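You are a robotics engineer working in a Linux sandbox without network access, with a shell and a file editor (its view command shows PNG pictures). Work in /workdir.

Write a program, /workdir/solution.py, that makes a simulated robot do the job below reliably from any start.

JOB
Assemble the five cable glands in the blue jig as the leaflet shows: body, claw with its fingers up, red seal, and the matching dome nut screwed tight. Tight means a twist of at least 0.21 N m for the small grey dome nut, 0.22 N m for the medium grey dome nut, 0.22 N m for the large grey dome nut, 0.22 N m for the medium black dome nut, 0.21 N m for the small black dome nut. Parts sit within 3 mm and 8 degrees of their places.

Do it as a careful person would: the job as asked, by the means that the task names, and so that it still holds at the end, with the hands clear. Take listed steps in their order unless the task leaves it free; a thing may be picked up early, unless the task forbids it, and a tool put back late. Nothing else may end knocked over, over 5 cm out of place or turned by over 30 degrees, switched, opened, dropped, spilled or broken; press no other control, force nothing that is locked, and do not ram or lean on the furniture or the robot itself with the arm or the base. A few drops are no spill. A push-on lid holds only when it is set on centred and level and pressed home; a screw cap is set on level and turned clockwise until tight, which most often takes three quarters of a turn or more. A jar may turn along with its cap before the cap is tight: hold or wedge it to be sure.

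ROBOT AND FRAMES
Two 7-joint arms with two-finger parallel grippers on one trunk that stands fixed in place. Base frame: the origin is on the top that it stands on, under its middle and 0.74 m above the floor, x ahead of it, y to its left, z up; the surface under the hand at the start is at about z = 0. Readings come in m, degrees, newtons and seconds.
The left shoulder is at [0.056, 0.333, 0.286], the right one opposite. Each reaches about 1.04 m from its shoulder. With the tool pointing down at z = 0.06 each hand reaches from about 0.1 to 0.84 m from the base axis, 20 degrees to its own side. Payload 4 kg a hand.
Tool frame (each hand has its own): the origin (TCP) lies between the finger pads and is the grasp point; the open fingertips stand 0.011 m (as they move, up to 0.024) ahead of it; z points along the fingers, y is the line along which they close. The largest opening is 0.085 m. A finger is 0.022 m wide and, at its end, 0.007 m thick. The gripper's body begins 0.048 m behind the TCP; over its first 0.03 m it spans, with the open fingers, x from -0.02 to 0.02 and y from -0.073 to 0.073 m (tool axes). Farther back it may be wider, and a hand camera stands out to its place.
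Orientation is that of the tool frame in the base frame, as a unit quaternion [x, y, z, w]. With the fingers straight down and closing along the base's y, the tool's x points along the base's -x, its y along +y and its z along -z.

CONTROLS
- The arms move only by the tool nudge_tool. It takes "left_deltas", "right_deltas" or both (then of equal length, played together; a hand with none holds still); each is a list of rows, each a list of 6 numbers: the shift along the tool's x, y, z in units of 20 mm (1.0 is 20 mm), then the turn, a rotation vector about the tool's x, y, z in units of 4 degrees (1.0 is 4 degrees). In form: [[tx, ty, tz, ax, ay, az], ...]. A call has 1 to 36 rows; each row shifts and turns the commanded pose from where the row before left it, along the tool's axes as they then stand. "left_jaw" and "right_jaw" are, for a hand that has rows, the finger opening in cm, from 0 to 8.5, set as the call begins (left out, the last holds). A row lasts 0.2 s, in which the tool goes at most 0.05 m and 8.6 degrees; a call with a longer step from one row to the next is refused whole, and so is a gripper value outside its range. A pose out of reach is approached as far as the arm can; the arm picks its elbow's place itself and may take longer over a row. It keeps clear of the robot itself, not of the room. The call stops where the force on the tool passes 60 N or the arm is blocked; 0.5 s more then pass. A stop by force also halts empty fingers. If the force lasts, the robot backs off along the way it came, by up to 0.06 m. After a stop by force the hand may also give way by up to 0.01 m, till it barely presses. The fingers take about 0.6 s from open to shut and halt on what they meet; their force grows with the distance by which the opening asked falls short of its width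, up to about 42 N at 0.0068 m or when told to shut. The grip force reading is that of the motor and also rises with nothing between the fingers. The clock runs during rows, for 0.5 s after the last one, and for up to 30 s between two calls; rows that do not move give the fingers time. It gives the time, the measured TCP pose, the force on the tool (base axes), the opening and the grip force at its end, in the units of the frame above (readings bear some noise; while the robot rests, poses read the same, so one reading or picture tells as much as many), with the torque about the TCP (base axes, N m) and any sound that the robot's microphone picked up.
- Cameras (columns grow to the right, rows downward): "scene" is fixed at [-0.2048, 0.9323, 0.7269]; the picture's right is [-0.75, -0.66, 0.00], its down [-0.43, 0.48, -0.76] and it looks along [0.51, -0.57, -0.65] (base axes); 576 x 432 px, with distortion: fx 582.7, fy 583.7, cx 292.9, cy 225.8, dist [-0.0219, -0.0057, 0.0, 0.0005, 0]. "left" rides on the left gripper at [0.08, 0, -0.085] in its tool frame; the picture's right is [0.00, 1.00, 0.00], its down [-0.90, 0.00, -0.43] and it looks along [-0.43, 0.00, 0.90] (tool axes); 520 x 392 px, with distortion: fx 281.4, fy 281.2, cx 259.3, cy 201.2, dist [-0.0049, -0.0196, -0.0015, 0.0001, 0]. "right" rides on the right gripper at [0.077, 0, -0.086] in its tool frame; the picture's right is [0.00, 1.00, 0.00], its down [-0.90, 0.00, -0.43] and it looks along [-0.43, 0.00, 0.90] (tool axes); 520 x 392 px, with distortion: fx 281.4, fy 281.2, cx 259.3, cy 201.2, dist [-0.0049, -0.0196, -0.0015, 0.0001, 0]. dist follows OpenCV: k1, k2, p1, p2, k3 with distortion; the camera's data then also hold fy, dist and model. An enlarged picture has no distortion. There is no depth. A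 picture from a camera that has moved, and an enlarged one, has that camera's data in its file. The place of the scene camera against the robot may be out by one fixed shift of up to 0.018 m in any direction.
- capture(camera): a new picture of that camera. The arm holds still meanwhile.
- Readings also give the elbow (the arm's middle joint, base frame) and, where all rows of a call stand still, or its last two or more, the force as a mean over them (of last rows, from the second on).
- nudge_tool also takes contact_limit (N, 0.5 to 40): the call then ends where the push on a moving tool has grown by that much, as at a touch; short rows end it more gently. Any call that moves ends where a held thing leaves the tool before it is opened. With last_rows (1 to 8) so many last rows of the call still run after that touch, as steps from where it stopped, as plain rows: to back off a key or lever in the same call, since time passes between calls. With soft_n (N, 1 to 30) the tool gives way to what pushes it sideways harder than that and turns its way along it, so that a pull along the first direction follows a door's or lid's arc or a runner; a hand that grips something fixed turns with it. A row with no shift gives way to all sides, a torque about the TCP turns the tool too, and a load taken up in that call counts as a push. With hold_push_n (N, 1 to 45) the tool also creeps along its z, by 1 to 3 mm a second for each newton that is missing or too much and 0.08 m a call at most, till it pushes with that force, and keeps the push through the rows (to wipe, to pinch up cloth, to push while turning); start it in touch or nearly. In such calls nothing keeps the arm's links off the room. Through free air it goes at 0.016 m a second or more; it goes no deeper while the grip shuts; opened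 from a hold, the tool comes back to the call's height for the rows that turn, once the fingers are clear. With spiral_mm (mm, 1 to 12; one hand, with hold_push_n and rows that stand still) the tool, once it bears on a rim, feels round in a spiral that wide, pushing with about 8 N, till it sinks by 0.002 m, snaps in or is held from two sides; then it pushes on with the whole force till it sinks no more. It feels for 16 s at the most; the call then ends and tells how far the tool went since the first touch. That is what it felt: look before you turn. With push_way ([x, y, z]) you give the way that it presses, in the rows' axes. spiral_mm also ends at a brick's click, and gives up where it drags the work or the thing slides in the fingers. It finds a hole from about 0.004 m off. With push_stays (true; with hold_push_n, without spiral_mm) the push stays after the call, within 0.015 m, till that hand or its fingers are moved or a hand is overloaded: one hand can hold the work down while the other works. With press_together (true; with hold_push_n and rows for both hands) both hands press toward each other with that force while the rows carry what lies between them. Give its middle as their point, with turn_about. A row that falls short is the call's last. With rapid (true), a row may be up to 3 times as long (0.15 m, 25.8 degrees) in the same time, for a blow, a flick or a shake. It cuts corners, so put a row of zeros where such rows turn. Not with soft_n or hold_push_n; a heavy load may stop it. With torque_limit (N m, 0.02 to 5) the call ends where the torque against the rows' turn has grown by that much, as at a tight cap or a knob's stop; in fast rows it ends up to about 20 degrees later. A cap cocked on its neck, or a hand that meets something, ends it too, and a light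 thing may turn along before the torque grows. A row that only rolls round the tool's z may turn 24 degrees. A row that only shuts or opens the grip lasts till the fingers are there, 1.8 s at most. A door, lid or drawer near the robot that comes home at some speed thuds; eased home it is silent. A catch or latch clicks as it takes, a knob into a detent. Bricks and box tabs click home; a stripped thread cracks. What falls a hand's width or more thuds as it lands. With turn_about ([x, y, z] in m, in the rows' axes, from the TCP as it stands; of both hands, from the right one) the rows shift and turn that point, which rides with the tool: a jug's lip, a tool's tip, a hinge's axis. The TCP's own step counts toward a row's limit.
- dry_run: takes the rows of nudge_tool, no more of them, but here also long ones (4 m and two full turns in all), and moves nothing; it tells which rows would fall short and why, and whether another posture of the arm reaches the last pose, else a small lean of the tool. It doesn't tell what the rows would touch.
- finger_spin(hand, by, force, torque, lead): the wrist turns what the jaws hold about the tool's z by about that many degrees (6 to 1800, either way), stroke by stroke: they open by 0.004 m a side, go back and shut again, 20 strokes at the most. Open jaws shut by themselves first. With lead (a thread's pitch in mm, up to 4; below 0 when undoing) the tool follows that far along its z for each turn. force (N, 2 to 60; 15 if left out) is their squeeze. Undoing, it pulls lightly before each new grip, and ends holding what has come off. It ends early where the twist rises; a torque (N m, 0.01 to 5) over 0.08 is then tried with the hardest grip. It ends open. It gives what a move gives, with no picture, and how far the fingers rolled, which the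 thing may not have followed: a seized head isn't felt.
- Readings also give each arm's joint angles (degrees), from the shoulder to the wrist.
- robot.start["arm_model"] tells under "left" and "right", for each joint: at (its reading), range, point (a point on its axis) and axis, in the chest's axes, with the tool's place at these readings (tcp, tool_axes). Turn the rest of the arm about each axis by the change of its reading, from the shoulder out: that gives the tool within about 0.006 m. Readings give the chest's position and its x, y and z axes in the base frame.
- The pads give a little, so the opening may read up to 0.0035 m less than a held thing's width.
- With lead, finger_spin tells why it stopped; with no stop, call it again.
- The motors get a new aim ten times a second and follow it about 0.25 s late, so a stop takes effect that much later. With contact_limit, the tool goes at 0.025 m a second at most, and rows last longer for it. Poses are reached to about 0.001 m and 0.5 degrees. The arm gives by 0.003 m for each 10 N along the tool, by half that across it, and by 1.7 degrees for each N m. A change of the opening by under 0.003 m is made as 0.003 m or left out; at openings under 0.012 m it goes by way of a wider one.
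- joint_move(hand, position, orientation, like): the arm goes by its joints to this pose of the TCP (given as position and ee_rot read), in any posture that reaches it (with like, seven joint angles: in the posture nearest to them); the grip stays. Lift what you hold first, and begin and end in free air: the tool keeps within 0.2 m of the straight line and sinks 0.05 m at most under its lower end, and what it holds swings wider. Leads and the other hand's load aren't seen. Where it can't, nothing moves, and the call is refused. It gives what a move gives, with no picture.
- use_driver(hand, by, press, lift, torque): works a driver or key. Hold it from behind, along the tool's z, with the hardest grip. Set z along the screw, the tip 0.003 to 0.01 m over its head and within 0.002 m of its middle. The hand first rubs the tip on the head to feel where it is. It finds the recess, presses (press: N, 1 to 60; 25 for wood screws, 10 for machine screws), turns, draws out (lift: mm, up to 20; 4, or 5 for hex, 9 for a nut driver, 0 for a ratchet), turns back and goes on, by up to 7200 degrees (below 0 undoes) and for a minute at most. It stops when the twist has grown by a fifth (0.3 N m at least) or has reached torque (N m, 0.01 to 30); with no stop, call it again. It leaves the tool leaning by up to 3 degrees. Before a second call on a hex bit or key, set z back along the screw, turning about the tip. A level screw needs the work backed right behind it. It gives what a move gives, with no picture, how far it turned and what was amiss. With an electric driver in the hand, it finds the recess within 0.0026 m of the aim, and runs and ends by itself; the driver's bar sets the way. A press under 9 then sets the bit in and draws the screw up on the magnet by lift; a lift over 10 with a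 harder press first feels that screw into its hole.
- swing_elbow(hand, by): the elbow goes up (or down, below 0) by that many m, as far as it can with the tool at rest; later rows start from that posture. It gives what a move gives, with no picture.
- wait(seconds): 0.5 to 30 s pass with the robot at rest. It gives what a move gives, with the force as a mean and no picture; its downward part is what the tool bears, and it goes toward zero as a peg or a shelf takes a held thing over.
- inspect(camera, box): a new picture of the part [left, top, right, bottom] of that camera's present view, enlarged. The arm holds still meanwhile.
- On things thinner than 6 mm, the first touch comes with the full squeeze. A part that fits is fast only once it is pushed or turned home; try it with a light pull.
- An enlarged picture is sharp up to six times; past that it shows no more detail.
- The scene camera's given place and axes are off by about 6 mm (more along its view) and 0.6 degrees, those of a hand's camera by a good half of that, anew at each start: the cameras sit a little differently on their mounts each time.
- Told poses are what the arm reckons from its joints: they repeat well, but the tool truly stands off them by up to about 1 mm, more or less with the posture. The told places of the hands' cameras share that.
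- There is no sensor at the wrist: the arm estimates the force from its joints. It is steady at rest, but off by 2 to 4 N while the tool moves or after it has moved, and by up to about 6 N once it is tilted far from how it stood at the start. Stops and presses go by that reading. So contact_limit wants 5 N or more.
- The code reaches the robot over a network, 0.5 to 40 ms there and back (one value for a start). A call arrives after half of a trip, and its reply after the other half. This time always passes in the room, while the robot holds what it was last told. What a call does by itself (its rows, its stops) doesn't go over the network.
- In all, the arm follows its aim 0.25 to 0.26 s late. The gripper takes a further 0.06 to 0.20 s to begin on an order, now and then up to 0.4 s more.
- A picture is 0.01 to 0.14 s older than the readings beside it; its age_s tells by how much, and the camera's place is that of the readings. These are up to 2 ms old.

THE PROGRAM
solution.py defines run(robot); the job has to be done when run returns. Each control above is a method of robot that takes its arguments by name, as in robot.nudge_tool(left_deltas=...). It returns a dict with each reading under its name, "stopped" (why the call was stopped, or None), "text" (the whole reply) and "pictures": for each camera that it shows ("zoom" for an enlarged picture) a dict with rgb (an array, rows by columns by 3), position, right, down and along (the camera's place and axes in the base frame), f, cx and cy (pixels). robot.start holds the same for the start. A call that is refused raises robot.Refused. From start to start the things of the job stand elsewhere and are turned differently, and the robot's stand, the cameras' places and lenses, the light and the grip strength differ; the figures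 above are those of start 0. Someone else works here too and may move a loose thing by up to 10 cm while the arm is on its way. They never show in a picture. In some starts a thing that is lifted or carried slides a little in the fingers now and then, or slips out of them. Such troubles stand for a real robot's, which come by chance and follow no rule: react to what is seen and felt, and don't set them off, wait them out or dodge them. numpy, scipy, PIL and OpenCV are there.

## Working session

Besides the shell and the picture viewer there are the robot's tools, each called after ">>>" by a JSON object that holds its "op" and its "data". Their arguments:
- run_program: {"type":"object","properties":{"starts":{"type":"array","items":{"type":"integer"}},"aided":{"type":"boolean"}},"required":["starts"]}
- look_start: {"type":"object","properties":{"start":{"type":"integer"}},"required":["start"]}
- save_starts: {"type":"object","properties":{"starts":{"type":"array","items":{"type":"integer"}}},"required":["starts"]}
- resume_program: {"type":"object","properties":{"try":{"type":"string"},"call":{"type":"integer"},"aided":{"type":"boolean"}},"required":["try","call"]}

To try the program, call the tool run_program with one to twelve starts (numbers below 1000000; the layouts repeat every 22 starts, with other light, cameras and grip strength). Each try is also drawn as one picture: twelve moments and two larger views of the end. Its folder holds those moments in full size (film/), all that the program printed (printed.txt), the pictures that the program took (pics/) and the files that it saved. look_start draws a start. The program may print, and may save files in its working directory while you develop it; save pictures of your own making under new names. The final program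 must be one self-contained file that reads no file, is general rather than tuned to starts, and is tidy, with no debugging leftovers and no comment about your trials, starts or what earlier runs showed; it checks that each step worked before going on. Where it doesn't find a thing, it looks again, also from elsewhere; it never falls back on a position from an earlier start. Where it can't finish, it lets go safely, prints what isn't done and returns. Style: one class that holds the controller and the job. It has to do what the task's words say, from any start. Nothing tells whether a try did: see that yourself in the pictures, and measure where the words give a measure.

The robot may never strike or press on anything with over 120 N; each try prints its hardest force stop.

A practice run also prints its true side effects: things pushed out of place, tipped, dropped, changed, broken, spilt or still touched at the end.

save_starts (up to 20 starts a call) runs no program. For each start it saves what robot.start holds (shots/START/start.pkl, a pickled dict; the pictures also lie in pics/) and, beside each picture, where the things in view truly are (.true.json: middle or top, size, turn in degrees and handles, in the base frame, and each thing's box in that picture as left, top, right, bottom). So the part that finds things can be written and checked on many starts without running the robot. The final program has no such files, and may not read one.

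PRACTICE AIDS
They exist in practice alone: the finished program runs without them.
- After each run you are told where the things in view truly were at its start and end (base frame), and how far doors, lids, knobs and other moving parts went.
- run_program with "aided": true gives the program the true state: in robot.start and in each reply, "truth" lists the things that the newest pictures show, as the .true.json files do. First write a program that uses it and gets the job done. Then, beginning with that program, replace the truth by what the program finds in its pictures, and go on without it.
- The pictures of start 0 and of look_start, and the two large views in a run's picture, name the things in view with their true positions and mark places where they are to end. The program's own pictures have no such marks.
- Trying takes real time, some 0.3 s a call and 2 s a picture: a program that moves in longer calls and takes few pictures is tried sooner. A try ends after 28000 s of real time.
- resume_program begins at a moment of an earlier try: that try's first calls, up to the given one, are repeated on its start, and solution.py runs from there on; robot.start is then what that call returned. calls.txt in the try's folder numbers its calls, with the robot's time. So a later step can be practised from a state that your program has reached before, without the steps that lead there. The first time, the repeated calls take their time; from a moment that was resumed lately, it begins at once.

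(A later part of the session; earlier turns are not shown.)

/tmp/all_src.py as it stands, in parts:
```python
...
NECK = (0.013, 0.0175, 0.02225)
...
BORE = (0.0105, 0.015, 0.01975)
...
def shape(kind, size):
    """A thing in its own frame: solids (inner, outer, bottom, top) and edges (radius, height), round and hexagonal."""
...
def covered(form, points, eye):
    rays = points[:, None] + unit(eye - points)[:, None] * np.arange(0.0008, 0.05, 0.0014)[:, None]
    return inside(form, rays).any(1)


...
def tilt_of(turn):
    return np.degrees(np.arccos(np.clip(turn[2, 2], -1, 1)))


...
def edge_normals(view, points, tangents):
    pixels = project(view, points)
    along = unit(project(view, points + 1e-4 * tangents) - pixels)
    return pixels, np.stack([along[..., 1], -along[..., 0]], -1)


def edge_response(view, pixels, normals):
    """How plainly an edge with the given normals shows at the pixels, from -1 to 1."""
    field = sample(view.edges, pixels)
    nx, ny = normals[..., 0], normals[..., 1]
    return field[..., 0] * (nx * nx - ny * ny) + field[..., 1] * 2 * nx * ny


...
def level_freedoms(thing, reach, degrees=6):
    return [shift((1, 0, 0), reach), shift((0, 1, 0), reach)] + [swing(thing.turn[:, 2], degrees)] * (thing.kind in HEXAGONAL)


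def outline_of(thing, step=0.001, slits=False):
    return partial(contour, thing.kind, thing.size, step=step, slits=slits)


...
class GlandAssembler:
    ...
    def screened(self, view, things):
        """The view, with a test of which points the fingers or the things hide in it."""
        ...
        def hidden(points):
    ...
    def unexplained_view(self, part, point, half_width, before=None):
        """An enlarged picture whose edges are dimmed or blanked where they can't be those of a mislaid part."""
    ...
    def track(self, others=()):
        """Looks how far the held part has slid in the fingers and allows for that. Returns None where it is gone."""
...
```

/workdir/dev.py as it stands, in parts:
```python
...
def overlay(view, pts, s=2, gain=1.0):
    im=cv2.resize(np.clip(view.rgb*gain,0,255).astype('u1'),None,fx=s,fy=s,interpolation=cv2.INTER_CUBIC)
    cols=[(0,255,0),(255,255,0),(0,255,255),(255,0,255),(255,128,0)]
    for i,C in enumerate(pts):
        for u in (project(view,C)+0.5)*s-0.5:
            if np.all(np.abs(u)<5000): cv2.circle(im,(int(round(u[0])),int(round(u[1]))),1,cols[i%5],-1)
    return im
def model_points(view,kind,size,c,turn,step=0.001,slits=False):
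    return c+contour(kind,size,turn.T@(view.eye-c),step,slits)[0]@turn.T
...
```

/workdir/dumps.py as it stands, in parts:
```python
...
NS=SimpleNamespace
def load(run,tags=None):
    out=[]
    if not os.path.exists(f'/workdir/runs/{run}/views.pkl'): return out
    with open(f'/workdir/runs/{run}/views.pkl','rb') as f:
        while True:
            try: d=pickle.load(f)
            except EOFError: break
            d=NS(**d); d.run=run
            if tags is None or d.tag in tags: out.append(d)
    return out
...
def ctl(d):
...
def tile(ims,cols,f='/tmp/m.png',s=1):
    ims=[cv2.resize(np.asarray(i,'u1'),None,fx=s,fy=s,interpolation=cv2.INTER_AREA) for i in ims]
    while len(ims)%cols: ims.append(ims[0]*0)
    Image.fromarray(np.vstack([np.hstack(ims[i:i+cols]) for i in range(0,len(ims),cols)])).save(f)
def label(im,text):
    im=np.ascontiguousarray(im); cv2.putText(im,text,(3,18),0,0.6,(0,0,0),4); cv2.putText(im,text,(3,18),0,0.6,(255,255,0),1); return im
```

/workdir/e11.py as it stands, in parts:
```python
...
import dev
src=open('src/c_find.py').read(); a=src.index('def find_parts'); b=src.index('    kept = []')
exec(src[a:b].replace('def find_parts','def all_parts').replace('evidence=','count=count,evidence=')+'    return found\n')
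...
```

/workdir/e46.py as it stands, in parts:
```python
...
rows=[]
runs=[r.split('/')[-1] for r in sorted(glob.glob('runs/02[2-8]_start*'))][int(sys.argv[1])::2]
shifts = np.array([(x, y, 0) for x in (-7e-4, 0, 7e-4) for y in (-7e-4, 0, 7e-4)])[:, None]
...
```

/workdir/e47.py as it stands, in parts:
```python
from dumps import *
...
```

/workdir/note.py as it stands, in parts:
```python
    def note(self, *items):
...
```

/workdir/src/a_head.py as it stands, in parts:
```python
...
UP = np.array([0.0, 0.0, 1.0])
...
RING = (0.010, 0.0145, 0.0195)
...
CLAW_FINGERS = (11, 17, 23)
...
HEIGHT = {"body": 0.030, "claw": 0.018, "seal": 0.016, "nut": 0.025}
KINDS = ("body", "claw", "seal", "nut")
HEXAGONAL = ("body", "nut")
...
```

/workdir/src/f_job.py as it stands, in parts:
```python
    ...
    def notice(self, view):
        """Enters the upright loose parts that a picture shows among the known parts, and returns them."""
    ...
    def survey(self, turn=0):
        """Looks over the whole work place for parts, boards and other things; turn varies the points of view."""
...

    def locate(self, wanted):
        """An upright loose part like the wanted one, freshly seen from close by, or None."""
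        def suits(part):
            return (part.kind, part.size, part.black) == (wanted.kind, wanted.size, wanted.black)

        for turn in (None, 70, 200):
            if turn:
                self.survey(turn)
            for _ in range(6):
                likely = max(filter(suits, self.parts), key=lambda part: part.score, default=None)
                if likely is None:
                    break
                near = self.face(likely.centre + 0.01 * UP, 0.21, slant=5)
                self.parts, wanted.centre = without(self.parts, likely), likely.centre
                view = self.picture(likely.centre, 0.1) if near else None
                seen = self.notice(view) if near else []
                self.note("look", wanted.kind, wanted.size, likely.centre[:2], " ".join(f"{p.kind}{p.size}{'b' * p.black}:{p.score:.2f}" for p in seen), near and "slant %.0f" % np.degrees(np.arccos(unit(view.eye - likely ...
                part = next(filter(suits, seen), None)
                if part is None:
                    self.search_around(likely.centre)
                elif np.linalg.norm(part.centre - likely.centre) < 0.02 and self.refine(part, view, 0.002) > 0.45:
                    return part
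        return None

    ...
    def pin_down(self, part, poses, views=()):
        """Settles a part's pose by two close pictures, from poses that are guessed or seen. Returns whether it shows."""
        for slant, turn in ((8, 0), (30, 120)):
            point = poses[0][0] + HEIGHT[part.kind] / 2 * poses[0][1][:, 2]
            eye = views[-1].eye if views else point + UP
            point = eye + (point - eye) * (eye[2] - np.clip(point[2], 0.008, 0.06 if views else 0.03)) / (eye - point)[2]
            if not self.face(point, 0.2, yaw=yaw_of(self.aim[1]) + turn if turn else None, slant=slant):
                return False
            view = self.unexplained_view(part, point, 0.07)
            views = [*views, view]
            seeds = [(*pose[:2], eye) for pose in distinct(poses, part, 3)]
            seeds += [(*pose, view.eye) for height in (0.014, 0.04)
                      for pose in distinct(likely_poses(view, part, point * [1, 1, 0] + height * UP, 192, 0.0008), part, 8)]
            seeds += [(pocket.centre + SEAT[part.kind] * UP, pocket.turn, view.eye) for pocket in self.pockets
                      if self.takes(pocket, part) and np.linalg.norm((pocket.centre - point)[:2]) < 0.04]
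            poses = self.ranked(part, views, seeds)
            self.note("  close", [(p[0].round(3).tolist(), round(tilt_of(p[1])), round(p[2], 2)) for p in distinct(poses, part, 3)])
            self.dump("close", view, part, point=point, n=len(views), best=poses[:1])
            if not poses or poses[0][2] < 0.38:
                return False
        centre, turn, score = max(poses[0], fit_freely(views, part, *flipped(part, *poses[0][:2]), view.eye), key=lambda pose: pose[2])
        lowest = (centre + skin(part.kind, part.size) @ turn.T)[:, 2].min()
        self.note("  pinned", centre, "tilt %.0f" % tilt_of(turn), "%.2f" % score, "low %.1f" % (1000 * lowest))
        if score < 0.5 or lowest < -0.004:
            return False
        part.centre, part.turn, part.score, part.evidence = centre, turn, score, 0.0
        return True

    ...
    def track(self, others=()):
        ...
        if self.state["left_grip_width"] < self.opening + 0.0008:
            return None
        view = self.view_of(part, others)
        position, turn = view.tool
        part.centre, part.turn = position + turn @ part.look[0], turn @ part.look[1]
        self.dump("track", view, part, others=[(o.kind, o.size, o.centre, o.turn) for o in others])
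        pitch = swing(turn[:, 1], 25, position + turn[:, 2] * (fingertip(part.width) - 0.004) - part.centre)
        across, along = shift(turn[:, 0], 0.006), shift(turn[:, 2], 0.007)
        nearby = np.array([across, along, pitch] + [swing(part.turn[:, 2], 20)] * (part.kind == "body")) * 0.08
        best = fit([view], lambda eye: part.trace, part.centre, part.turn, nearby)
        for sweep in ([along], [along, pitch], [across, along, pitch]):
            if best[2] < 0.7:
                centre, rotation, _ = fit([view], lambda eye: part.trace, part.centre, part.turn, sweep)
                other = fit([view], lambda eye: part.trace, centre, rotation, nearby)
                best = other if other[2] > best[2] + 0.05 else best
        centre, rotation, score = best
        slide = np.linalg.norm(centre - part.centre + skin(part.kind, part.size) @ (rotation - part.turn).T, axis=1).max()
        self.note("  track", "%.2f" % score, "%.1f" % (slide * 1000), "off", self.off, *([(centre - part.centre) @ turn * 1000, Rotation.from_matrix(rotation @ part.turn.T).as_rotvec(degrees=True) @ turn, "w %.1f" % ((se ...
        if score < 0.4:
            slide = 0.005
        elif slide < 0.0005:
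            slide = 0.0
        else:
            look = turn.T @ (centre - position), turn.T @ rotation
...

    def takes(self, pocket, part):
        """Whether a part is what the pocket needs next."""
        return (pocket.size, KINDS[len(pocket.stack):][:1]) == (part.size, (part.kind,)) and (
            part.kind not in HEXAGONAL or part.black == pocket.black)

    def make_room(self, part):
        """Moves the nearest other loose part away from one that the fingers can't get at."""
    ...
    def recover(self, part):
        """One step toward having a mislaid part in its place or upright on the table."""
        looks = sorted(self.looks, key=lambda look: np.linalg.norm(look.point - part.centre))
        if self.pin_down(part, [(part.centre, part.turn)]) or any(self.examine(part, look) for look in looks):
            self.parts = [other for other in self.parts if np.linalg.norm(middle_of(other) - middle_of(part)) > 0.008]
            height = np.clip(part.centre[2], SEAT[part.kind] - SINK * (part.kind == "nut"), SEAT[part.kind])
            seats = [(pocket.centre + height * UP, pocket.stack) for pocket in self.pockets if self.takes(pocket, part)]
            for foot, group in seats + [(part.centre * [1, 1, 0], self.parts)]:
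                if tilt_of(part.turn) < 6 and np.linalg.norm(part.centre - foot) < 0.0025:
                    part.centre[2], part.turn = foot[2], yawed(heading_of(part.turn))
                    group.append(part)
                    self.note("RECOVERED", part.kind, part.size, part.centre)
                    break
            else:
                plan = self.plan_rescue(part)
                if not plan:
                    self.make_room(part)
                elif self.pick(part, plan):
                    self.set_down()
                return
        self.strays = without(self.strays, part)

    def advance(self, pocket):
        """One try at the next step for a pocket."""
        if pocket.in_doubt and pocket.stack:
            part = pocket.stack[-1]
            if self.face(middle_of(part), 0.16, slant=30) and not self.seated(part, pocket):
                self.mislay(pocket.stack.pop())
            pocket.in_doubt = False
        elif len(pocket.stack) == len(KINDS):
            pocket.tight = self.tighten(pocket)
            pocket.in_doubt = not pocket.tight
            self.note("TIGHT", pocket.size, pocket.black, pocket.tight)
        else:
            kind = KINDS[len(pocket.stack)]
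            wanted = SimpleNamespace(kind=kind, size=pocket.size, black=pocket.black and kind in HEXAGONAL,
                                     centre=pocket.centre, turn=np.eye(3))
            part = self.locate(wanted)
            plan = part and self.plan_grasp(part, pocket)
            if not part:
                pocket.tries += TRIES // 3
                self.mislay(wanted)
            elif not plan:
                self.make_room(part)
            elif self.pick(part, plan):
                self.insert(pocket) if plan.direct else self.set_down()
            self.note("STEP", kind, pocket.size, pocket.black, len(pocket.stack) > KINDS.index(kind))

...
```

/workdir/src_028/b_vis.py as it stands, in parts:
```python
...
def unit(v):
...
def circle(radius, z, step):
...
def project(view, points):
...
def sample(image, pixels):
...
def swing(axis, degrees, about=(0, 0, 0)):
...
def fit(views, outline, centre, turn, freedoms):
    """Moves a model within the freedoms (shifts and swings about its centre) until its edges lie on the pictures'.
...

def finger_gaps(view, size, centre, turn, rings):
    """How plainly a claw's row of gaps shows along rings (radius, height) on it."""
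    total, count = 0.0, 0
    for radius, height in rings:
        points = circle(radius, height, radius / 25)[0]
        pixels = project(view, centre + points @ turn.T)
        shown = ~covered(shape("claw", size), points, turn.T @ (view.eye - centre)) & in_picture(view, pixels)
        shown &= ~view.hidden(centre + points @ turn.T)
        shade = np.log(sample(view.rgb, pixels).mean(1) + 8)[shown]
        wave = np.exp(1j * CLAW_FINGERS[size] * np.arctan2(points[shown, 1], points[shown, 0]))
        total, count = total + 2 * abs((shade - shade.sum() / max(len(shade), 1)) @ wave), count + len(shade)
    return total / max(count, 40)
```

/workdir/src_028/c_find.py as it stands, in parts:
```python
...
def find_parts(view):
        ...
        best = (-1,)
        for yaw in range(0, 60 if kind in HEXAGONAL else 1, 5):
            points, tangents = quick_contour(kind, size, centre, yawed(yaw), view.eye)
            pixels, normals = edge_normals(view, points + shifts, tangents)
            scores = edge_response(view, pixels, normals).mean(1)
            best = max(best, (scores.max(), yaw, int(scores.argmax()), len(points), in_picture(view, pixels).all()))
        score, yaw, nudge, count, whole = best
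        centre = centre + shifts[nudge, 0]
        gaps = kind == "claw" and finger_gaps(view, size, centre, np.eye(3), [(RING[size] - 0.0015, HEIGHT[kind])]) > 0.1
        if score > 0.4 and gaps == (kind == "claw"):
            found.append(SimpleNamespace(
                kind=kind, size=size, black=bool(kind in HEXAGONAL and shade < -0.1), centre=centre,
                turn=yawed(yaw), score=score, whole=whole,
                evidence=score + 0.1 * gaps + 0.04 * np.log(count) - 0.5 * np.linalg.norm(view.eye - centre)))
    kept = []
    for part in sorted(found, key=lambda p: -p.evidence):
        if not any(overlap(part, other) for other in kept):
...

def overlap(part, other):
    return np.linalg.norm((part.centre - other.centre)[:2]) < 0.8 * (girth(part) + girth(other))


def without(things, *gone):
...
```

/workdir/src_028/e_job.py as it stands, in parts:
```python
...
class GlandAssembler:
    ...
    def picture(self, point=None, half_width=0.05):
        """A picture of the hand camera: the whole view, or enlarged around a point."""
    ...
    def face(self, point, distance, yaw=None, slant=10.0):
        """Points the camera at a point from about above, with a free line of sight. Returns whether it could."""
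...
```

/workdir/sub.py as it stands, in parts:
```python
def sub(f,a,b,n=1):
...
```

```bash
cd /workdir; ls -d runs/02*; sed -i "s/02\[2-8\]_start/02[4-8]_start/" e46.py; sed -i "s/if tags is None or d.tag in tags/if tags is None or getattr(d,'tag',None) in tags/" dumps.py; python3 e46.py 0 & python3 e46.py 1; wait;  python3 e47.py
```

```text
runs/020_start0
runs/020_start21
runs/020_start8
runs/021_start10
runs/021_start11
runs/021_start13
runs/021_start15
runs/021_start17
runs/021_start18
runs/021_start20
runs/021_start9
runs/022_start11
runs/022_start13
runs/022_start15
runs/022_start9
runs/023_start11
runs/024_start23
runs/024_start24
runs/024_start25
runs/024_start29
runs/024_start30
runs/024_start33
runs/024_start34
runs/024_start38
runs/025_start29
runs/026_start22
runs/026_start26
runs/026_start27
runs/026_start28
runs/027_start26
runs/027_start27
runs/027_start28
runs/027_start31
runs/028_start40
runs/028_start41
runs/028_start42
runs/028_start43
runs/028_start44
runs/028_start45
runs/028_start46
runs/028_start47
525 103
old true low [0.043 0.097 0.099 0.107 0.107 0.109 0.113 0.126 0.128 0.135] median 0.215
   false high [np.float64(0.333), np.float64(0.317), np.float64(0.317), np.float64(0.314), np.float64(0.314), np.float64(0.296), np.float64(0.294), np.float64(0.287), np.float64(0.266), np.float64(0.265), np.float64(0.262), np.float64(0.258), np.float64(0.253), np.float64(0.252), np.float64(0.251), np.float64(0.245), np.float64(0.245), np.float64(0.24), np.float64(0.231), np.float64(0.231), np.float64(0.226), np.float64(0.21), np.float64(0.206), np.float64(0.205), np.float64(0.196), np.float64(0.179), np.float64(0.177), np.float64(0.162), np.float64(0.151), np.float64(0.138), np.float64(0.108), np.float64(0.096), np.float64(0.087), np.float64(0.075), np.float64(0.069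), np.float64(0.06), np.float64(0.059), np.float64(0.057), np.float64(0.054), np.float64(0.054)]
blue true low [0.052 0.108 0.11  0.116 0.12  0.123 0.127 0.14  0.141 0.142] median 0.223
   false high [np.float32(0.341), np.float32(0.322), np.float32(0.32), np.float32(0.319), np.float32(0.317), np.float32(0.309), np.float32(0.301), np.float32(0.301), np.float32(0.276), np.float32(0.275), np.float32(0.274), np.float32(0.268), np.float32(0.265), np.float32(0.262), np.float32(0.256), np.float32(0.254), np.float32(0.251), np.float32(0.251), np.float32(0.246), np.float32(0.243), np.float32(0.242), np.float32(0.225), np.float32(0.22), np.float32(0.216), np.float32(0.196), np.float32(0.187), np.float32(0.186), np.float32(0.172), np.float32(0.165), np.float32(0.143), np.float32(0.12), np.float32(0.11), np.float32(0.087), np.float32(0.082), np.float32(0.068), np.float32(0.062), np.float32(0.061), np.float32(0.058), np.float32(0.056), np.float32(0.056)]
maxr true low [0.107 0.118 0.134 0.14  0.141 0.142 0.146 0.147 0.148 0.149] median 0.233
   false high [np.float32(0.384), np.float32(0.345), np.float32(0.33), np.float32(0.32), np.float32(0.317), np.float32(0.304), np.float32(0.296), np.float32(0.287), np.float32(0.287), np.float32(0.284), np.float32(0.282), np.float32(0.28), np.float32(0.279), np.float32(0.275), np.float32(0.273), np.float32(0.264), np.float32(0.263), np.float32(0.262), np.float32(0.252), np.float32(0.249), np.float32(0.247), np.float32(0.231), np.float32(0.222), np.float32(0.218), np.float32(0.216), np.float32(0.202), np.float32(0.18), np.float32(0.174), np.float32(0.167), np.float32(0.14), np.float32(0.137), np.float32(0.124), np.float32(0.096), np.float32(0.075), np.float32(0.072), np.float32(0.069), np.float32(0.06), np.float32(0.06), np.float32(0.06), np.float32(0.06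)]
meanr true low [0.069 0.103 0.115 0.12  0.121 0.122 0.126 0.134 0.139 0.14 ] median 0.215
   false high [np.float32(0.312), np.float32(0.311), np.float32(0.305), np.float32(0.293), np.float32(0.292), np.float32(0.283), np.float32(0.276), np.float32(0.272), np.float32(0.257), np.float32(0.254), np.float32(0.253), np.float32(0.25), np.float32(0.25), np.float32(0.247), np.float32(0.247), np.float32(0.246), np.float32(0.242), np.float32(0.239), np.float32(0.234), np.float32(0.225), np.float32(0.218), np.float32(0.215), np.float32(0.203), np.float32(0.2), np.float32(0.198), np.float32(0.185), np.float32(0.171), np.float32(0.163), np.float32(0.155), np.float32(0.134), np.float32(0.116), np.float32(0.114), np.float32(0.075), np.float32(0.052), np.float32(0.047), np.float32(0.044), np.float32(0.04), np.float32(0.038), np.float32(0.038), np.float32(0.036)]
snr true low [4.621 7.496 7.992 8.241 8.581 8.592 8.689 8.716 8.834 9.063] median 13.730
   false high [np.float32(28.383), np.float32(24.695), np.float32(22.604), np.float32(20.335), np.float32(20.235), np.float32(19.78), np.float32(19.182), np.float32(19.12), np.float32(17.951), np.float32(17.467), np.float32(17.467), np.float32(17.331), np.float32(17.184), np.float32(16.93), np.float32(16.751), np.float32(16.348), np.float32(16.192), np.float32(15.335), np.float32(15.229), np.float32(14.948), np.float32(14.931), np.float32(14.509), np.float32(14.447), np.float32(14.294), np.float32(14.153), np.float32(14.118), np.float32(13.759), np.float32(11.031), np.float32(10.648), np.float32(9.535), np.float32(9.233), np.float32(7.274), np.float32(1.567), np.float32(1.546), np.float32(1.507), np.float32(1.454), np.float32(1.431), np.float32(1.377), np.float32(1.361), np.float32(1.333)]
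snr_all true low [7.539 7.65  7.879 7.881 7.891 8.856 9.351 9.487 9.531 9.541] median 14.378
   false high [np.float32(22.901), np.float32(21.709), np.float32(20.725), np.float32(20.69), np.float32(20.033), np.float32(19.539), np.float32(19.295), np.float32(19.088), np.float32(19.045), np.float32(18.416), np.float32(18.229), np.float32(17.293), np.float32(16.888), np.float32(16.3), np.float32(16.261), np.float32(16.035), np.float32(15.957), np.float32(15.229), np.float32(15.217), np.float32(14.842), np.float32(14.527), np.float32(14.513), np.float32(13.721), np.float32(13.571), np.float32(13.545), np.float32(12.747), np.float32(12.175), np.float32(10.925), np.float32(10.137), np.float32(9.782), np.float32(9.355), np.float32(9.248), np.float32(1.935), np.float32(1.705), np.float32(1.558), np.float32(1.401), np.float32(1.265), np.float32(1.23), np.float32(1.183), np.float32(1.154)]
[(np.float32(22.901434), '026_start28', 1, [0.181, 0.623], np.float64(0.014)), (np.float32(21.708824), '026_start26', 2, [0.403, 0.678], np.float64(0.05)), (np.float32(20.72473), '027_start26', 1, [0.172, 0.459], 1), (np.float32(20.690474), '027_start28', 1, [0.181, 0.623], 1), (np.float32(20.032984), '026_start28', 2, [0.116, 0.497], np.float64(0.066)), (np.float32(19.53905), '027_start26', 1, [0.328, 0.64], 1), (np.float32(19.294928), '027_start28', 1, [0.181, 0.623], 1), (np.float32(19.08775), '027_start26', 2, [0.402, 0.678], 1), (np.float32(19.045462), '027_start28', 0, [0.037, 0.405], 1), (np.float32(18.41621), '027_start28', 2, [0.116, 0.498], 1), (np.float32(18.22903), '027_start26', 1, [0.172, 0.458], 1), (np.float32(17.292782), '027_start28', 0, [0.082, 0.555], 1), (np.float32(16.888266), '027_start28', 1, [0.107, 0.197], 1), (np.float32(16.300022), '027_start26', 0, [0.173, 0.526], 1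), (np.float32(16.261036), '027_start27', 1, [0.392, 0.336], np.float64(0.014)), (np.float32(16.034643), '027_start26', 0, [0.178, 0.649], 1), (np.float32(15.957027), '026_start22', 0, [0.473, 0.586], np.float64(0.097)), (np.float32(15.228966), '027_start27', 1, [0.392, 0.337], np.float64(0.014)), (np.float32(15.216669), '027_start26', 0, [0.174, 0.526], 1), (np.float32(14.8422165), '026_start28', 1, [0.107, 0.198], np.float64(0.218)), (np.float32(14.526641), '027_start27', 0, [0.142, 0.183], np.float64(0.307)), (np.float32(14.5125265), '026_start28', 1, [0.181, 0.622], np.float64(0.014)), (np.float32(13.720803), '027_start26', 1, [0.329, 0.639], 1), (np.float32(13.571403), '027_start28', 0, [0.082, 0.555], 1), (np.float32(13.544789), '027_start27', 1, [0.392, 0.337], np.float64(0.014)), (np.float32(12.747419), '027_start26', 0, [0.173, 0.526], 1), (np.float32(12.175457), '027_start26', 0, [0.179, 0.648], 1), (np.float32(10.924568), '028_start47', 0, [0.347, 0.504], np.float64(0.003)), (np.float32(10.136727), '027_start26', 0, [0.173, 0.525], 1), (np.float32(9.781793), '026_start27', 0, [0.126, 0.529], np.float64(0.035)), (np.float32(9.35527), '026_start27', 0, [0.126, 0.528], np.float64(0.036)), (np.float32(9.247817), '027_start27', 0, [0.142, 0.182], np.float64(0.307)), (np.float32(1.9346836), '028_start42', 1, [0.451, 0.436], np.float64(0.24)), (np.float32(1.7050626), '028_start46', 1, [0.183, 0.621], np.float64(0.004)), (np.float32(1.5584458), '028_start43', 1, [0.111, 0.651], np.float64(0.004)), (np.float32(1.4010187), '026_start28', 0, [0.413, 0.336], np.float64(0.368)), (np.float32(1.2653235), '028_start47', 2, [0.441, 0.282], np.float64(0.239)), (np.float32(1.2303972), '027_start31', 0, [0.356, 0.482], np.float64(0.098)), (np.float32(1.1829164), '028_start41', 0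, [0.094, 0.655], np.float64(0.005)), (np.float32(1.1536728), '026_start26', 2, [0.455, 0.347], np.float64(0.155))]
```

```bash
cd /workdir; grep -n "finger_gaps" src/*.py; cat > ed.py <<'EOF'
from sub import sub
E='src/e_job.py'; F='src/f_job.py'; H='src/a_head.py'; B='src/b_vis.py'; C='src/c_find.py'
s=open(B).read(); s=s[:s.index('def finger_gaps')]+'''def finger_gaps(view, size, centre):
    """How far the row of gaps on top of an upright claw stands out from other patterns along that ring."""
    rings = np.array([circle(radius, HEIGHT["claw"], radius / 25)[0] for radius in RING[size] - 0.0005 * np.arange(1, 5)])
    shade = np.log(sample(view.rgb, project(view, centre + rings)) + 8).mean((0, 2))
    waves = 2 * abs(np.fft.rfft(shade)) / len(shade)
    others = waves[CLAW_FINGERS[size] + np.r_[-7:-2, 3:8]]
    return waves[CLAW_FINGERS[size]] / (np.sqrt((others ** 2).mean()) + 0.004)
'''
open(B,'w').write(s)
sub(C,'''finger_gaps(view, size, centre, np.eye(3), [(RING[size] - 0.0015, HEIGHT[kind])]) > 0.1''','''finger_gaps(view, size, centre) > 3.5''')
sub(F,'''    def locate(self, wanted):
        """An upright loose part like the wanted one, freshly seen from close by, or None."""
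        def suits(part):
            return (part.kind, part.size, part.black) == (wanted.kind, wanted.size, wanted.black)

        for turn in (None, 70, 200):
            if turn:
                self.survey(turn)
            for _ in range(6):
                likely = max(filter(suits, self.parts), key=lambda part: part.score, default=None)
                if likely is None:
                    break
                near = self.face(likely.centre + 0.01 * UP, 0.21, slant=5)
                self.parts, wanted.centre = without(self.parts, likely), likely.centre
                view = self.picture(likely.centre, 0.1) if near else None
                seen = self.notice(view) if near else []
                self.note("look", wanted.kind, wanted.size, likely.centre[:2], " ".join(f"{p.kind}{p.size}{'b' * p.black}:{p.score:.2f}" for p in seen), near and "slant %.0f" % np.degrees(np.arccos(unit(view.eye - likely.centre)[2])))
                part = next(filter(suits, seen), None)
''','''    def look_closely(self, part):
        """Puts what a close picture shows in the place of a known part. Returns the view and the parts in it."""
        near = self.face(part.centre + 0.01 * UP, 0.21, slant=5)
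        self.parts = without(self.parts, part)
        view = self.picture(part.centre, 0.1) if near else None
        seen = self.notice(view) if near else []
        self.note("look", part.kind, part.size, part.centre[:2], " ".join(f"{p.kind}{p.size}{'b' * p.black}:{p.score:.2f}" for p in seen), near and "slant %.0f" % np.degrees(np.arccos(unit(view.eye - part.centre)[2])))
        return view, seen

    def surplus(self):
        """The known loose parts of which there are more than the pockets need, so that some may be misjudged."""
        known = [sort_of(part) for part in self.parts]
        needed = [sort for pocket in self.pockets for sort in needs_of(pocket)]
        return [part for part in self.parts if known.count(sort_of(part)) > needed.count(sort_of(part))]

    def locate(self, wanted):
        """An upright loose part like the wanted one, freshly seen from close by, or None."""
        def suits(part):
            return sort_of(part) == sort_of(wanted)

        for turn in (None, 70, 200):
            if turn:
                self.survey(turn)
            for part in self.surplus():
                if not any(map(suits, self.parts)):
                    self.look_closely(part)
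            for _ in range(6):
                likely = max(filter(suits, self.parts), key=lambda part: part.score, default=None)
                if likely is None:
                    break
                wanted.centre = likely.centre
                view, seen = self.look_closely(likely)
                part = next(filter(suits, seen), None)
''')
sub(F,'''    def takes(self, pocket, part):
        """Whether a part is what the pocket needs next."""
        return (pocket.size, KINDS[len(pocket.stack):][:1]) == (part.size, (part.kind,)) and (
            part.kind not in HEXAGONAL or part.black == pocket.black)

''','')
sub(F,'''if self.takes(pocket, part) and''','''if takes(pocket, part) and''')
sub(F,'''if self.takes(pocket, part)]''','''if takes(pocket, part)]''')
sub('x2.py','''self.takes(''','''takes(''')
sub(F,'''            kind = KINDS[len(pocket.stack)]
            wanted = SimpleNamespace(kind=kind, size=pocket.size, black=pocket.black and kind in HEXAGONAL,
                                     centre=pocket.centre, turn=np.eye(3))
''','''            kind, size, black = needs_of(pocket)[0]
            wanted = SimpleNamespace(kind=kind, size=size, black=black, centre=pocket.centre, turn=np.eye(3))
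''')
sub(C,'''def overlap(part, other):''','''def sort_of(part):
    return part.kind, part.size, part.black


def needs_of(pocket):
    """The sorts of part that a pocket still lacks, in their order."""
    return [(kind, pocket.size, pocket.black and kind in HEXAGONAL) for kind in KINDS[len(pocket.stack):]]


def takes(pocket, part):
    return needs_of(pocket)[:1] == [sort_of(part)]


def overlap(part, other):''')
sub(F,'''        nearby = np.array([across, along, pitch] + [swing(part.turn[:, 2], 20)] * (part.kind == "body")) * 0.08
        best = fit([view], lambda eye: part.trace, part.centre, part.turn, nearby)
        for sweep in ([along], [along, pitch], [across, along, pitch]):
            if best[2] < 0.7:
                centre, rotation, _ = fit([view], lambda eye: part.trace, part.centre, part.turn, sweep)
                other = fit([view], lambda eye: part.trace, centre, rotation, nearby)
                best = other if other[2] > best[2] + 0.05 else best
''','''        roll = [swing(part.turn[:, 2], 25)] * (part.kind == "body")
        nearby = np.array([across, along, pitch] + roll) * 0.08
        best = fit([view], lambda eye: part.trace, part.centre, part.turn, nearby)
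        for sweep in ([along] + roll, [along, pitch] + roll, [across, along, pitch]):
            if best[2] < (0.85 if roll else 0.7):
                centre, rotation, _ = fit([view], lambda eye: part.trace, part.centre, part.turn, sweep)
                other = fit([view], lambda eye: part.trace, centre, rotation, nearby)
                best = other if other[2] > best[2] + 0.05 else best
''')
EOF
python3 ed.py; ./build.sh; cat dev.py | head -20; cat e40.py; cat e42.py
```

```text
src/b_vis.py:339:def finger_gaps(view, size, centre, turn, rings):
src/c_find.py:110:        gaps = kind == "claw" and finger_gaps(view, size, centre, np.eye(3), [(RING[size] - 0.0015, HEIGHT[kind])]) > 0.1
import glob, json, re, os, sys
import numpy as np
from PIL import Image
open('/tmp/all_src.py','w').write(''.join(open(f).read() for f in sorted(glob.glob('/workdir/src/[a-f]_*.py')))); exec(compile(open('/tmp/all_src.py').read(), '/tmp/all_src.py', 'exec'))
def loadpic(f):
    p=json.load(open(f.replace('.png','.json'))); p['rgb']=np.array(Image.open(f).convert('RGB')); return p
def truth(s):
    out=[]
    for f in glob.glob(f'/workdir/shots/{s%22}/pics/*.true.json'):
        for t in json.load(open(f))['things']:
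            n=t['name']
            if not any(k in n for k in ('gland body','claw','seal','dome nut')): continue
            kind='body' if 'body' in n else 'claw' if 'claw' in n else 'seal' if 'seal' in n else 'nut'
            c=np.array(t['centre'][:2])
            if any(np.linalg.norm(c-o.xy)<0.005 for o in out): continue
            out.append(SimpleNamespace(kind=kind,size=['small','medium','large'].index(n.split()[0]),black='black' in n,xy=c,yaw=t['yaw']))
    return out
def overlay(view, pts, s=2, gain=1.0):
    im=cv2.resize(np.clip(view.rgb*gain,0,255).astype('u1'),None,fx=s,fy=s,interpolation=cv2.INTER_CUBIC)
    cols=[(0,255,0),(255,255,0),(0,255,255),(255,0,255),(255,128,0)]
from dumps import *
run=sys.argv[1]; D=load(run,('close','examine')); ims=[]
for t in sys.argv[2:]:
    d=min(D,key=lambda d:abs(d.t-float(t))); g=ctl(d); p=NS(**d.part); v=g.unexplained_view(p,d.point,0.07)
    seeds=[(*q,v.eye) for q in distinct(likely_poses(v,p,d.point,160,0.0008),p,6)]
    poses=g.ranked(p,[v],seeds)
    print(t,d.point.round(3),[(q[0].round(3).tolist(),round(tilt_of(q[1])),round(q[2],2),len(shown_edges(v,outline_of(p),q[0],q[1])[0]),len(outline_of(p)(q[1].T@(v.eye-q[0]))[0])) for q in poses])
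    ims.append(overlay(v,[model_points(v,p.kind,p.size,q[0],q[1],0.0015) for q in poses[:3]],1.5,1.3))
    v.rgb=np.dstack([np.linalg.norm(v.edges,axis=2)*255]*3); ims.append(overlay(v,[],1.5))
tile(ims,2,s=0.9)
from dumps import *
C=pickle.load(open('/tmp/cases.pkl','rb')); ims=[]
for a in sys.argv[1:]:
    r,t=a.split(':'); d=min((d for d in C if d.run[:3]+d.run[-2:]==r),key=lambda d:abs(d.t-float(t))); g=ctl(d); p=NS(**d.part); v=g.unexplained_view(p,d.point,0.07)
    seeds=[(*q,v.eye) for h in (0.014,0.04) for q in distinct(likely_poses(v,p,d.point*[1,1,0]+h*UP,192,0.0008),p,4)]
    poses=g.ranked(p,[v],seeds)
    print(a,d.point.round(3),d.c,[(q[0].round(3).tolist(),round(tilt_of(q[1])),round(q[2],2)) for q in poses[:4]])
    ims.append(label(overlay(v,[model_points(v,p.kind,p.size,q[0],q[1],0.0015) for q in poses[:1]],1.3,1.3),a))
    v.rgb=np.dstack([np.linalg.norm(v.edges,axis=2)*255]*3); ims.append(overlay(v,[],1.3))
tile(ims,4,s=0.62)
```

```bash
cd /workdir; cat > e48.py <<'EOF'
from dumps import *
import glob,copy
runs=[r.split('/')[-1] for r in sorted(glob.glob('runs/02[78]_start*'))][int(sys.argv[1])::2]
n=0
for run in runs:
    for d in load(run,('track',)):
        if d.part['kind']!='body': continue
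        g=ctl(d); g.held=NS(**copy.deepcopy(d.part)); g.opening=0; out=[]; g.note=lambda *a:out.append(a)
        g.track([NS(kind=k,size=z,centre=c,turn=r) for k,z,c,r in d.others]); n+=1
        a=out[0]
        if float(a[2])>0.9 or float(a[1])<0.6: print(run,round(d.t),a[1],a[2],*[np.round(x,1) if isinstance(x,np.ndarray) else x for x in a[5:]],'| was',[l.split()[2:4] for l in open(f'runs/{run}/log.txt') if l.startswith('%.0f   track'%d.t)])
print(n)
EOF
python3 e48.py 0 > /tmp/a.txt & python3 e48.py 1; wait; cat /tmp/a.txt; python3 - <<'EOF'
from dumps import *
D=load('028_start46',('close',)); ims=[]
for d in D[:4]:
    g=ctl(d); p=NS(**d.part); v=g.unexplained_view(p,d.point,0.07)
    ims.append(label(overlay(v,[model_points(v,p.kind,p.size,q[0],q[1],0.0015) for q in d.best],1.4,1.5),'%d'%d.t))
    v.rgb=np.dstack([np.linalg.norm(v.edges,axis=2)*255]*3); ims.append(overlay(v,[],1.4))
tile(ims,2,s=0.85)
EOF
```

```text
027_start27 464 0.77 2.6 [-2.3 -0.   0.1] [ 0.  -5.1  0.8] w -1.2 | was [['0.77', '2.6']]
027_start31 220 0.83 1.1 [ 0.2 -0.  -0.4] [-0.   0.5 -2.1] w -1.5 | was [['0.83', '1.0']]
028_start41 212 0.81 3.3 [-0.1 -0.  -0.3] [-1.9 -0.5 -9.3] w -0.8 | was [['0.66', '0.5']]
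028_start41 233 0.73 4.8 [-0.2 -0.  -1.5] [ -2.4  -0.7 -12.7] w -1.2 | was [['0.63', '2.0']]
028_start47 193 0.81 3.5 [ 2.6 -0.  -0.8] [-0.   6.5  0.1] w -0.5 | was [['0.80', '3.5']]
028_start47 230 0.64 4.7 [ 2.3  0.  -1.4] [-1.   6.4 -6. ] w -1.3 | was [['0.67', '3.8']]
83
027_start28 132 0.82 2.7 [ 1.8 -0.   1.9] [-0.2 -0.1 -0.1] w 0.0 | was [['0.80', '3.1']]
027_start28 267 0.81 2.3 [-0.2 -0.  -1.5] [0.  0.3 3.2] w -1.4 | was [['0.81', '2.1']]
028_start42 98 0.84 1.0 [-0.8  0.   0.2] [ 0.  -1.7  0. ] w -0.9 | was [['0.84', '1.0']]
028_start42 172 0.88 1.0 [-0.1  0.   0.1] [-0.6 -0.1 -2.7] w -1.2 | was [['0.88', '1.0']]
028_start46 109 0.86 1.5 [ 1.1  0.  -0.1] [ 0.   3.1 -0.6] w -1.1 | was [['0.71', '0.3']]
57
```

View /tmp/m.png

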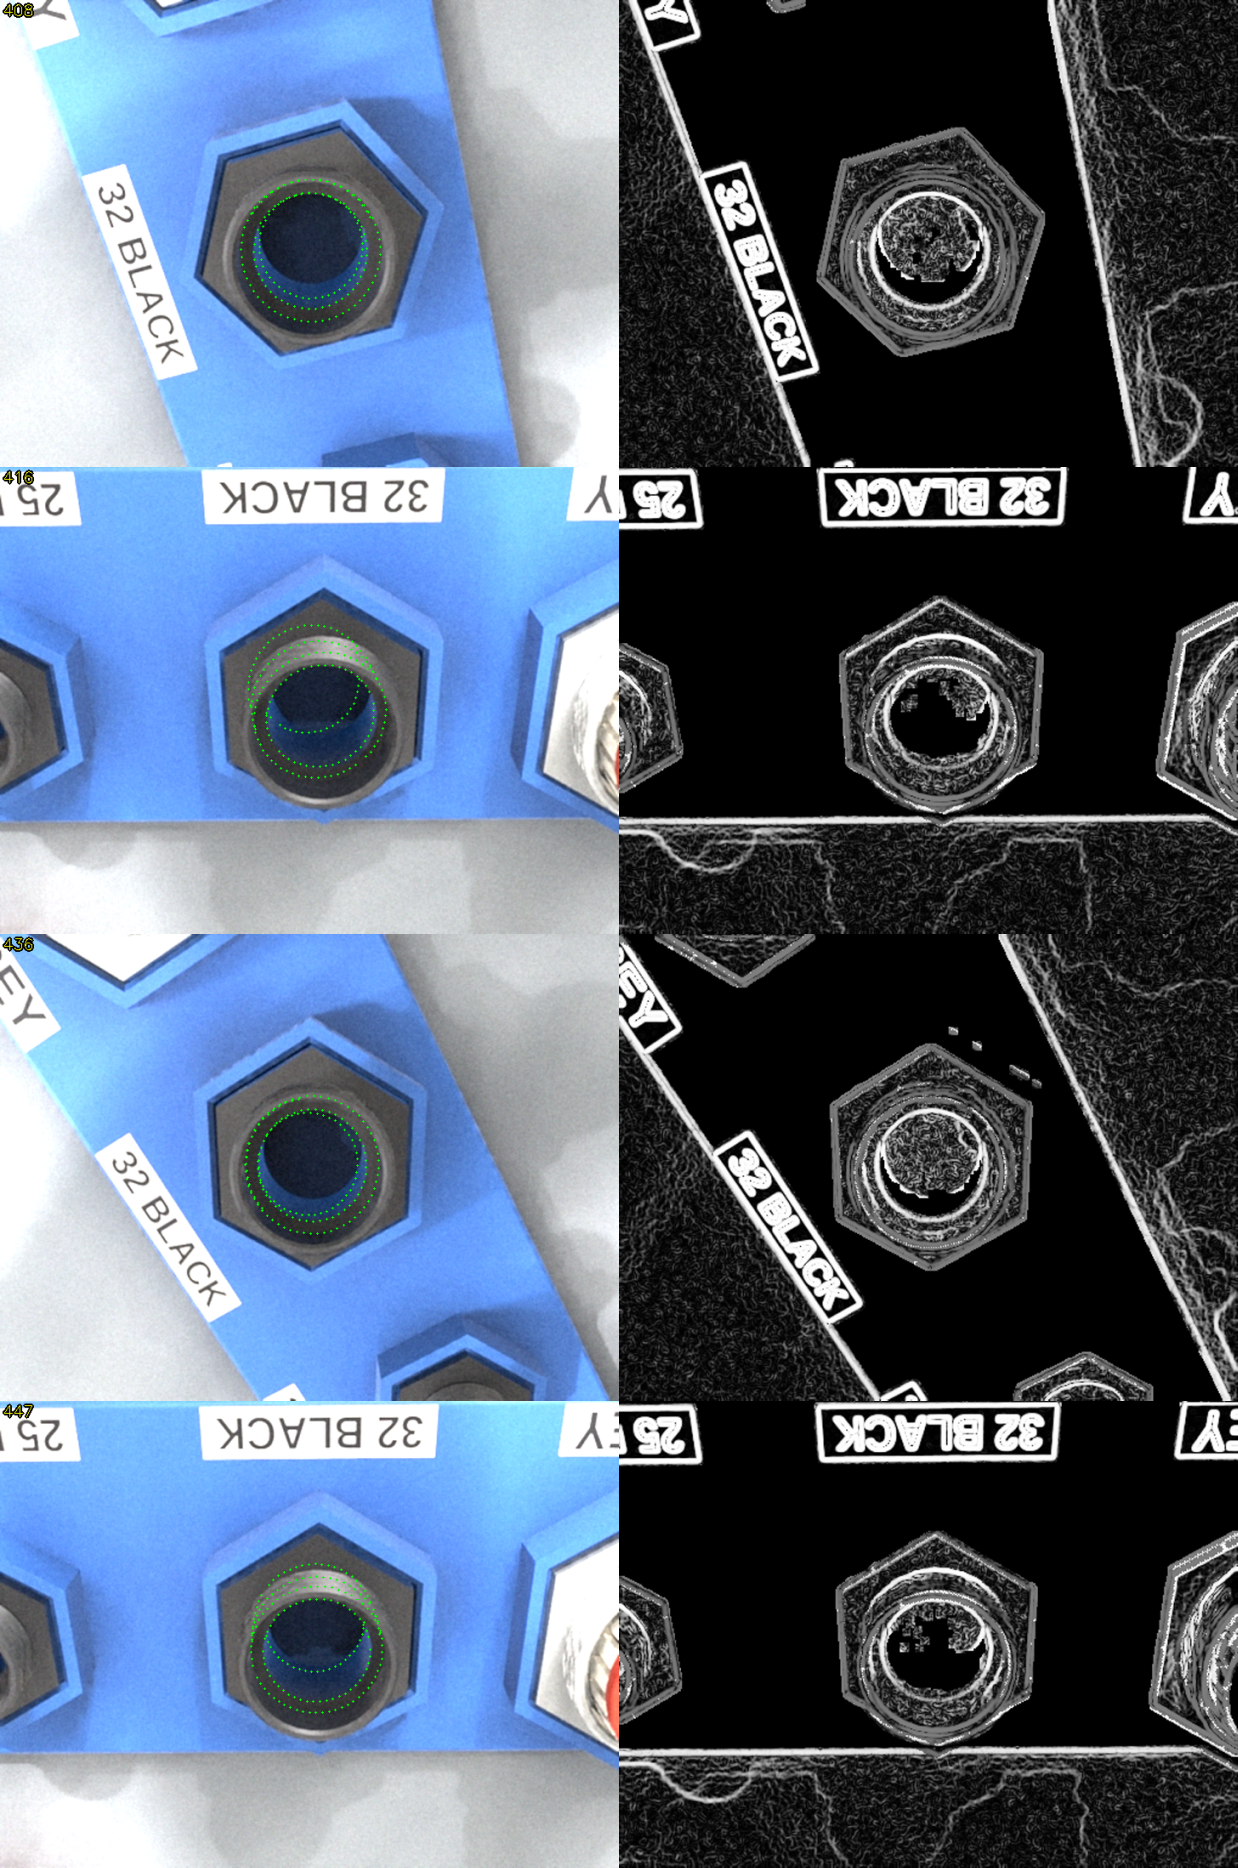

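```bash
cd /workdir; cat > e49.py <<'EOF'
from dumps import *
import glob
runs=[r.split('/')[-1] for r in sorted(glob.glob('runs/028_start*'))]
zs=np.arange(-0.002,0.0315,0.0004); acc={}
for run in runs:
    for d in load(run,('grip','refine')):
        p=NS(**d.part)
        if p.kind!='body' or tilt_of(p.turn)>2: continue
        g=ctl(d); v=g.screened(g.picture(),[])
        if d.tag=='refine' and p.centre[2]>0.003 and len([k for k in g.pockets if np.linalg.norm((k.centre-p.centre)[:2])<0.005][0].stack)>1: continue
        c,r,s=fit([v],outline_of(p),p.centre,p.turn,level_freedoms(p,0.002))
        if s<0.5: continue
        form=shape('body',p.size); eye=r.T@(v.eye-c)
        for name,rad in (('neck',NECK[p.size]),('wall',RING[p.size]-0.0027),('bore',BORE[p.size]),('neck-.5',NECK[p.size]-0.0005),('neck-1',NECK[p.size]-0.001),('neck-1.5',NECK[p.size]-0.0015)):
            row=[]
            for z in zs:
                P,T=circle(rad,z,0.001); ok=~covered(form,P,eye)&~v.hidden(c+P@r.T)
                if name.startswith('neck-') or name=='bore': ok&=(z>0.026)|(name=='bore')
                if ok.sum()<8: row.append(np.nan); continue
                px,n=edge_normals(v,c+P[ok]@r.T,T[ok]@r.T); row.append(edge_response(v,px,n).mean())
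            acc.setdefault((d.tag,name,p.black),[]).append(row)
import warnings; warnings.simplefilter('ignore')
for k in sorted(acc):
    m=np.nanmean(acc[k],0); pk=[i for i in range(1,len(zs)-1) if m[i]>=np.nan_to_num(m[i-1]) and m[i]>=np.nan_to_num(m[i+1]) and m[i]>0.3]
    print(k,len(acc[k]),[(round(zs[i]*1000,1),round(float(m[i]),2)) for i in pk])
EOF
python3 e49.py; cat e44.py
```

```text
('grip', 'bore', False) 24 [(np.float64(0.4), 0.63), (np.float64(1.2), 0.56), (np.float64(2.0), 0.5), (np.float64(20.4), 0.42), (np.float64(30.0), 0.82)]
('grip', 'bore', True) 22 [(np.float64(-1.6), 0.32), (np.float64(-0.4), 0.33), (np.float64(20.4), 0.31), (np.float64(30.0), 0.88)]
('grip', 'neck', False) 24 [(np.float64(-0.8), 0.33), (np.float64(0.4), 0.47), (np.float64(1.6), 0.58), (np.float64(3.6), 0.62), (np.float64(4.8), 0.58), (np.float64(18.8), 0.71), (np.float64(20.4), 0.35), (np.float64(22.0), 0.37), (np.float64(23.6), 0.37), (np.float64(25.2), 0.36), (np.float64(26.4), 0.36), (np.float64(29.6), 0.59)]
('grip', 'neck', True) 22 [(np.float64(1.6), 0.32), (np.float64(19.2), 0.73), (np.float64(20.8), 0.31), (np.float64(25.2), 0.3), (np.float64(26.8), 0.31), (np.float64(28.0), 0.31), (np.float64(29.6), 0.57)]
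('grip', 'neck-.5', False) 24 [(np.float64(28.8), 0.54), (np.float64(30.8), 0.68)]
('grip', 'neck-.5', True) 22 [(np.float64(30.4), 0.64)]
('grip', 'neck-1', False) 24 [(np.float64(30.0), 0.64)]
('grip', 'neck-1', True) 22 [(np.float64(30.4), 0.72)]
('grip', 'neck-1.5', False) 24 [(np.float64(29.2), 0.53), (np.float64(30.4), 0.53)]
('grip', 'neck-1.5', True) 22 [(np.float64(29.2), 0.56), (np.float64(30.8), 0.64)]
('grip', 'wall', False) 24 [(np.float64(0.8), 0.49), (np.float64(20.8), 0.51)]
('grip', 'wall', True) 22 [(np.float64(0.8), 0.77), (np.float64(2.8), 0.35), (np.float64(3.6), 0.41)]
('refine', 'bore', False) 51 [(np.float64(17.2), 0.92), (np.float64(18.8), 0.9), (np.float64(20.8), 0.81), (np.float64(30.0), 0.9)]
('refine', 'bore', True) 38 [(np.float64(20.4), 0.55), (np.float64(29.6), 0.8)]
('refine', 'neck', False) 51 [(np.float64(17.6), 0.63), (np.float64(18.8), 0.65), (np.float64(21.6), 0.6), (np.float64(23.2), 0.6), (np.float64(26.0), 0.7), (np.float64(27.2), 0.7), (np.float64(30.0), 0.8)]
('refine', 'neck', True) 38 [(np.float64(18.4), 0.61), (np.float64(20.8), 0.48), (np.float64(22.0), 0.48), (np.float64(22.8), 0.48), (np.float64(24.4), 0.47), (np.float64(26.8), 0.48), (np.float64(29.6), 0.57)]
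('refine', 'neck-.5', False) 51 [(np.float64(28.0), 0.66), (np.float64(29.2), 0.6)]
('refine', 'neck-.5', True) 38 []
('refine', 'neck-1', False) 51 []
('refine', 'neck-1', True) 38 [(np.float64(29.2), 0.49)]
('refine', 'neck-1.5', False) 51 [(np.float64(29.2), 0.62)]
('refine', 'neck-1.5', True) 38 [(np.float64(29.2), 0.6)]
('refine', 'wall', False) 51 [(np.float64(1.2), 0.95), (np.float64(16.4), 0.53), (np.float64(21.2), 0.74)]
('refine', 'wall', True) 38 [(np.float64(0.8), 0.94), (np.float64(9.6), 0.39), (np.float64(10.8), 0.38), (np.float64(12.4), 0.37), (np.float64(13.6), 0.37), (np.float64(20.4), 0.8)]
from dumps import *
import collections
old={}; exec(compile(''.join(open(f).read() for f in sorted(glob.glob('/workdir/src_026/[a-c]_*.py'))),'old','exec'),old)
A=collections.defaultdict(list)
for run in sys.argv[1:]:
    for d in load(run,('refine','seated','grip')):
        p=NS(**d.part)
        if p.kind not in HEXAGONAL or tilt_of(p.turn)>5: continue
        g=ctl(d); v=g.screened(g.picture(),[t for t in d.things if np.linalg.norm(t.centre-p.centre)>0.003 or t.kind!=p.kind])
        a=old['fit']([v],old['outline_of'](p),p.centre,p.turn,level_freedoms(p,0.002)); b=fit([v],outline_of(p),p.centre,p.turn,level_freedoms(p,0.002))
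        A[p.kind,d.tag].append((a[2],b[2],np.linalg.norm(a[0]-b[0])*1000))
for k in sorted(A): a=np.array(A[k]); print(k,len(a),'old',np.quantile(a[:,0],[0,.1,.5]).round(2),'new',np.quantile(a[:,1],[0,.1,.5]).round(2),'shift',np.quantile(a[:,2],[.5,.9,1]).round(2))
```

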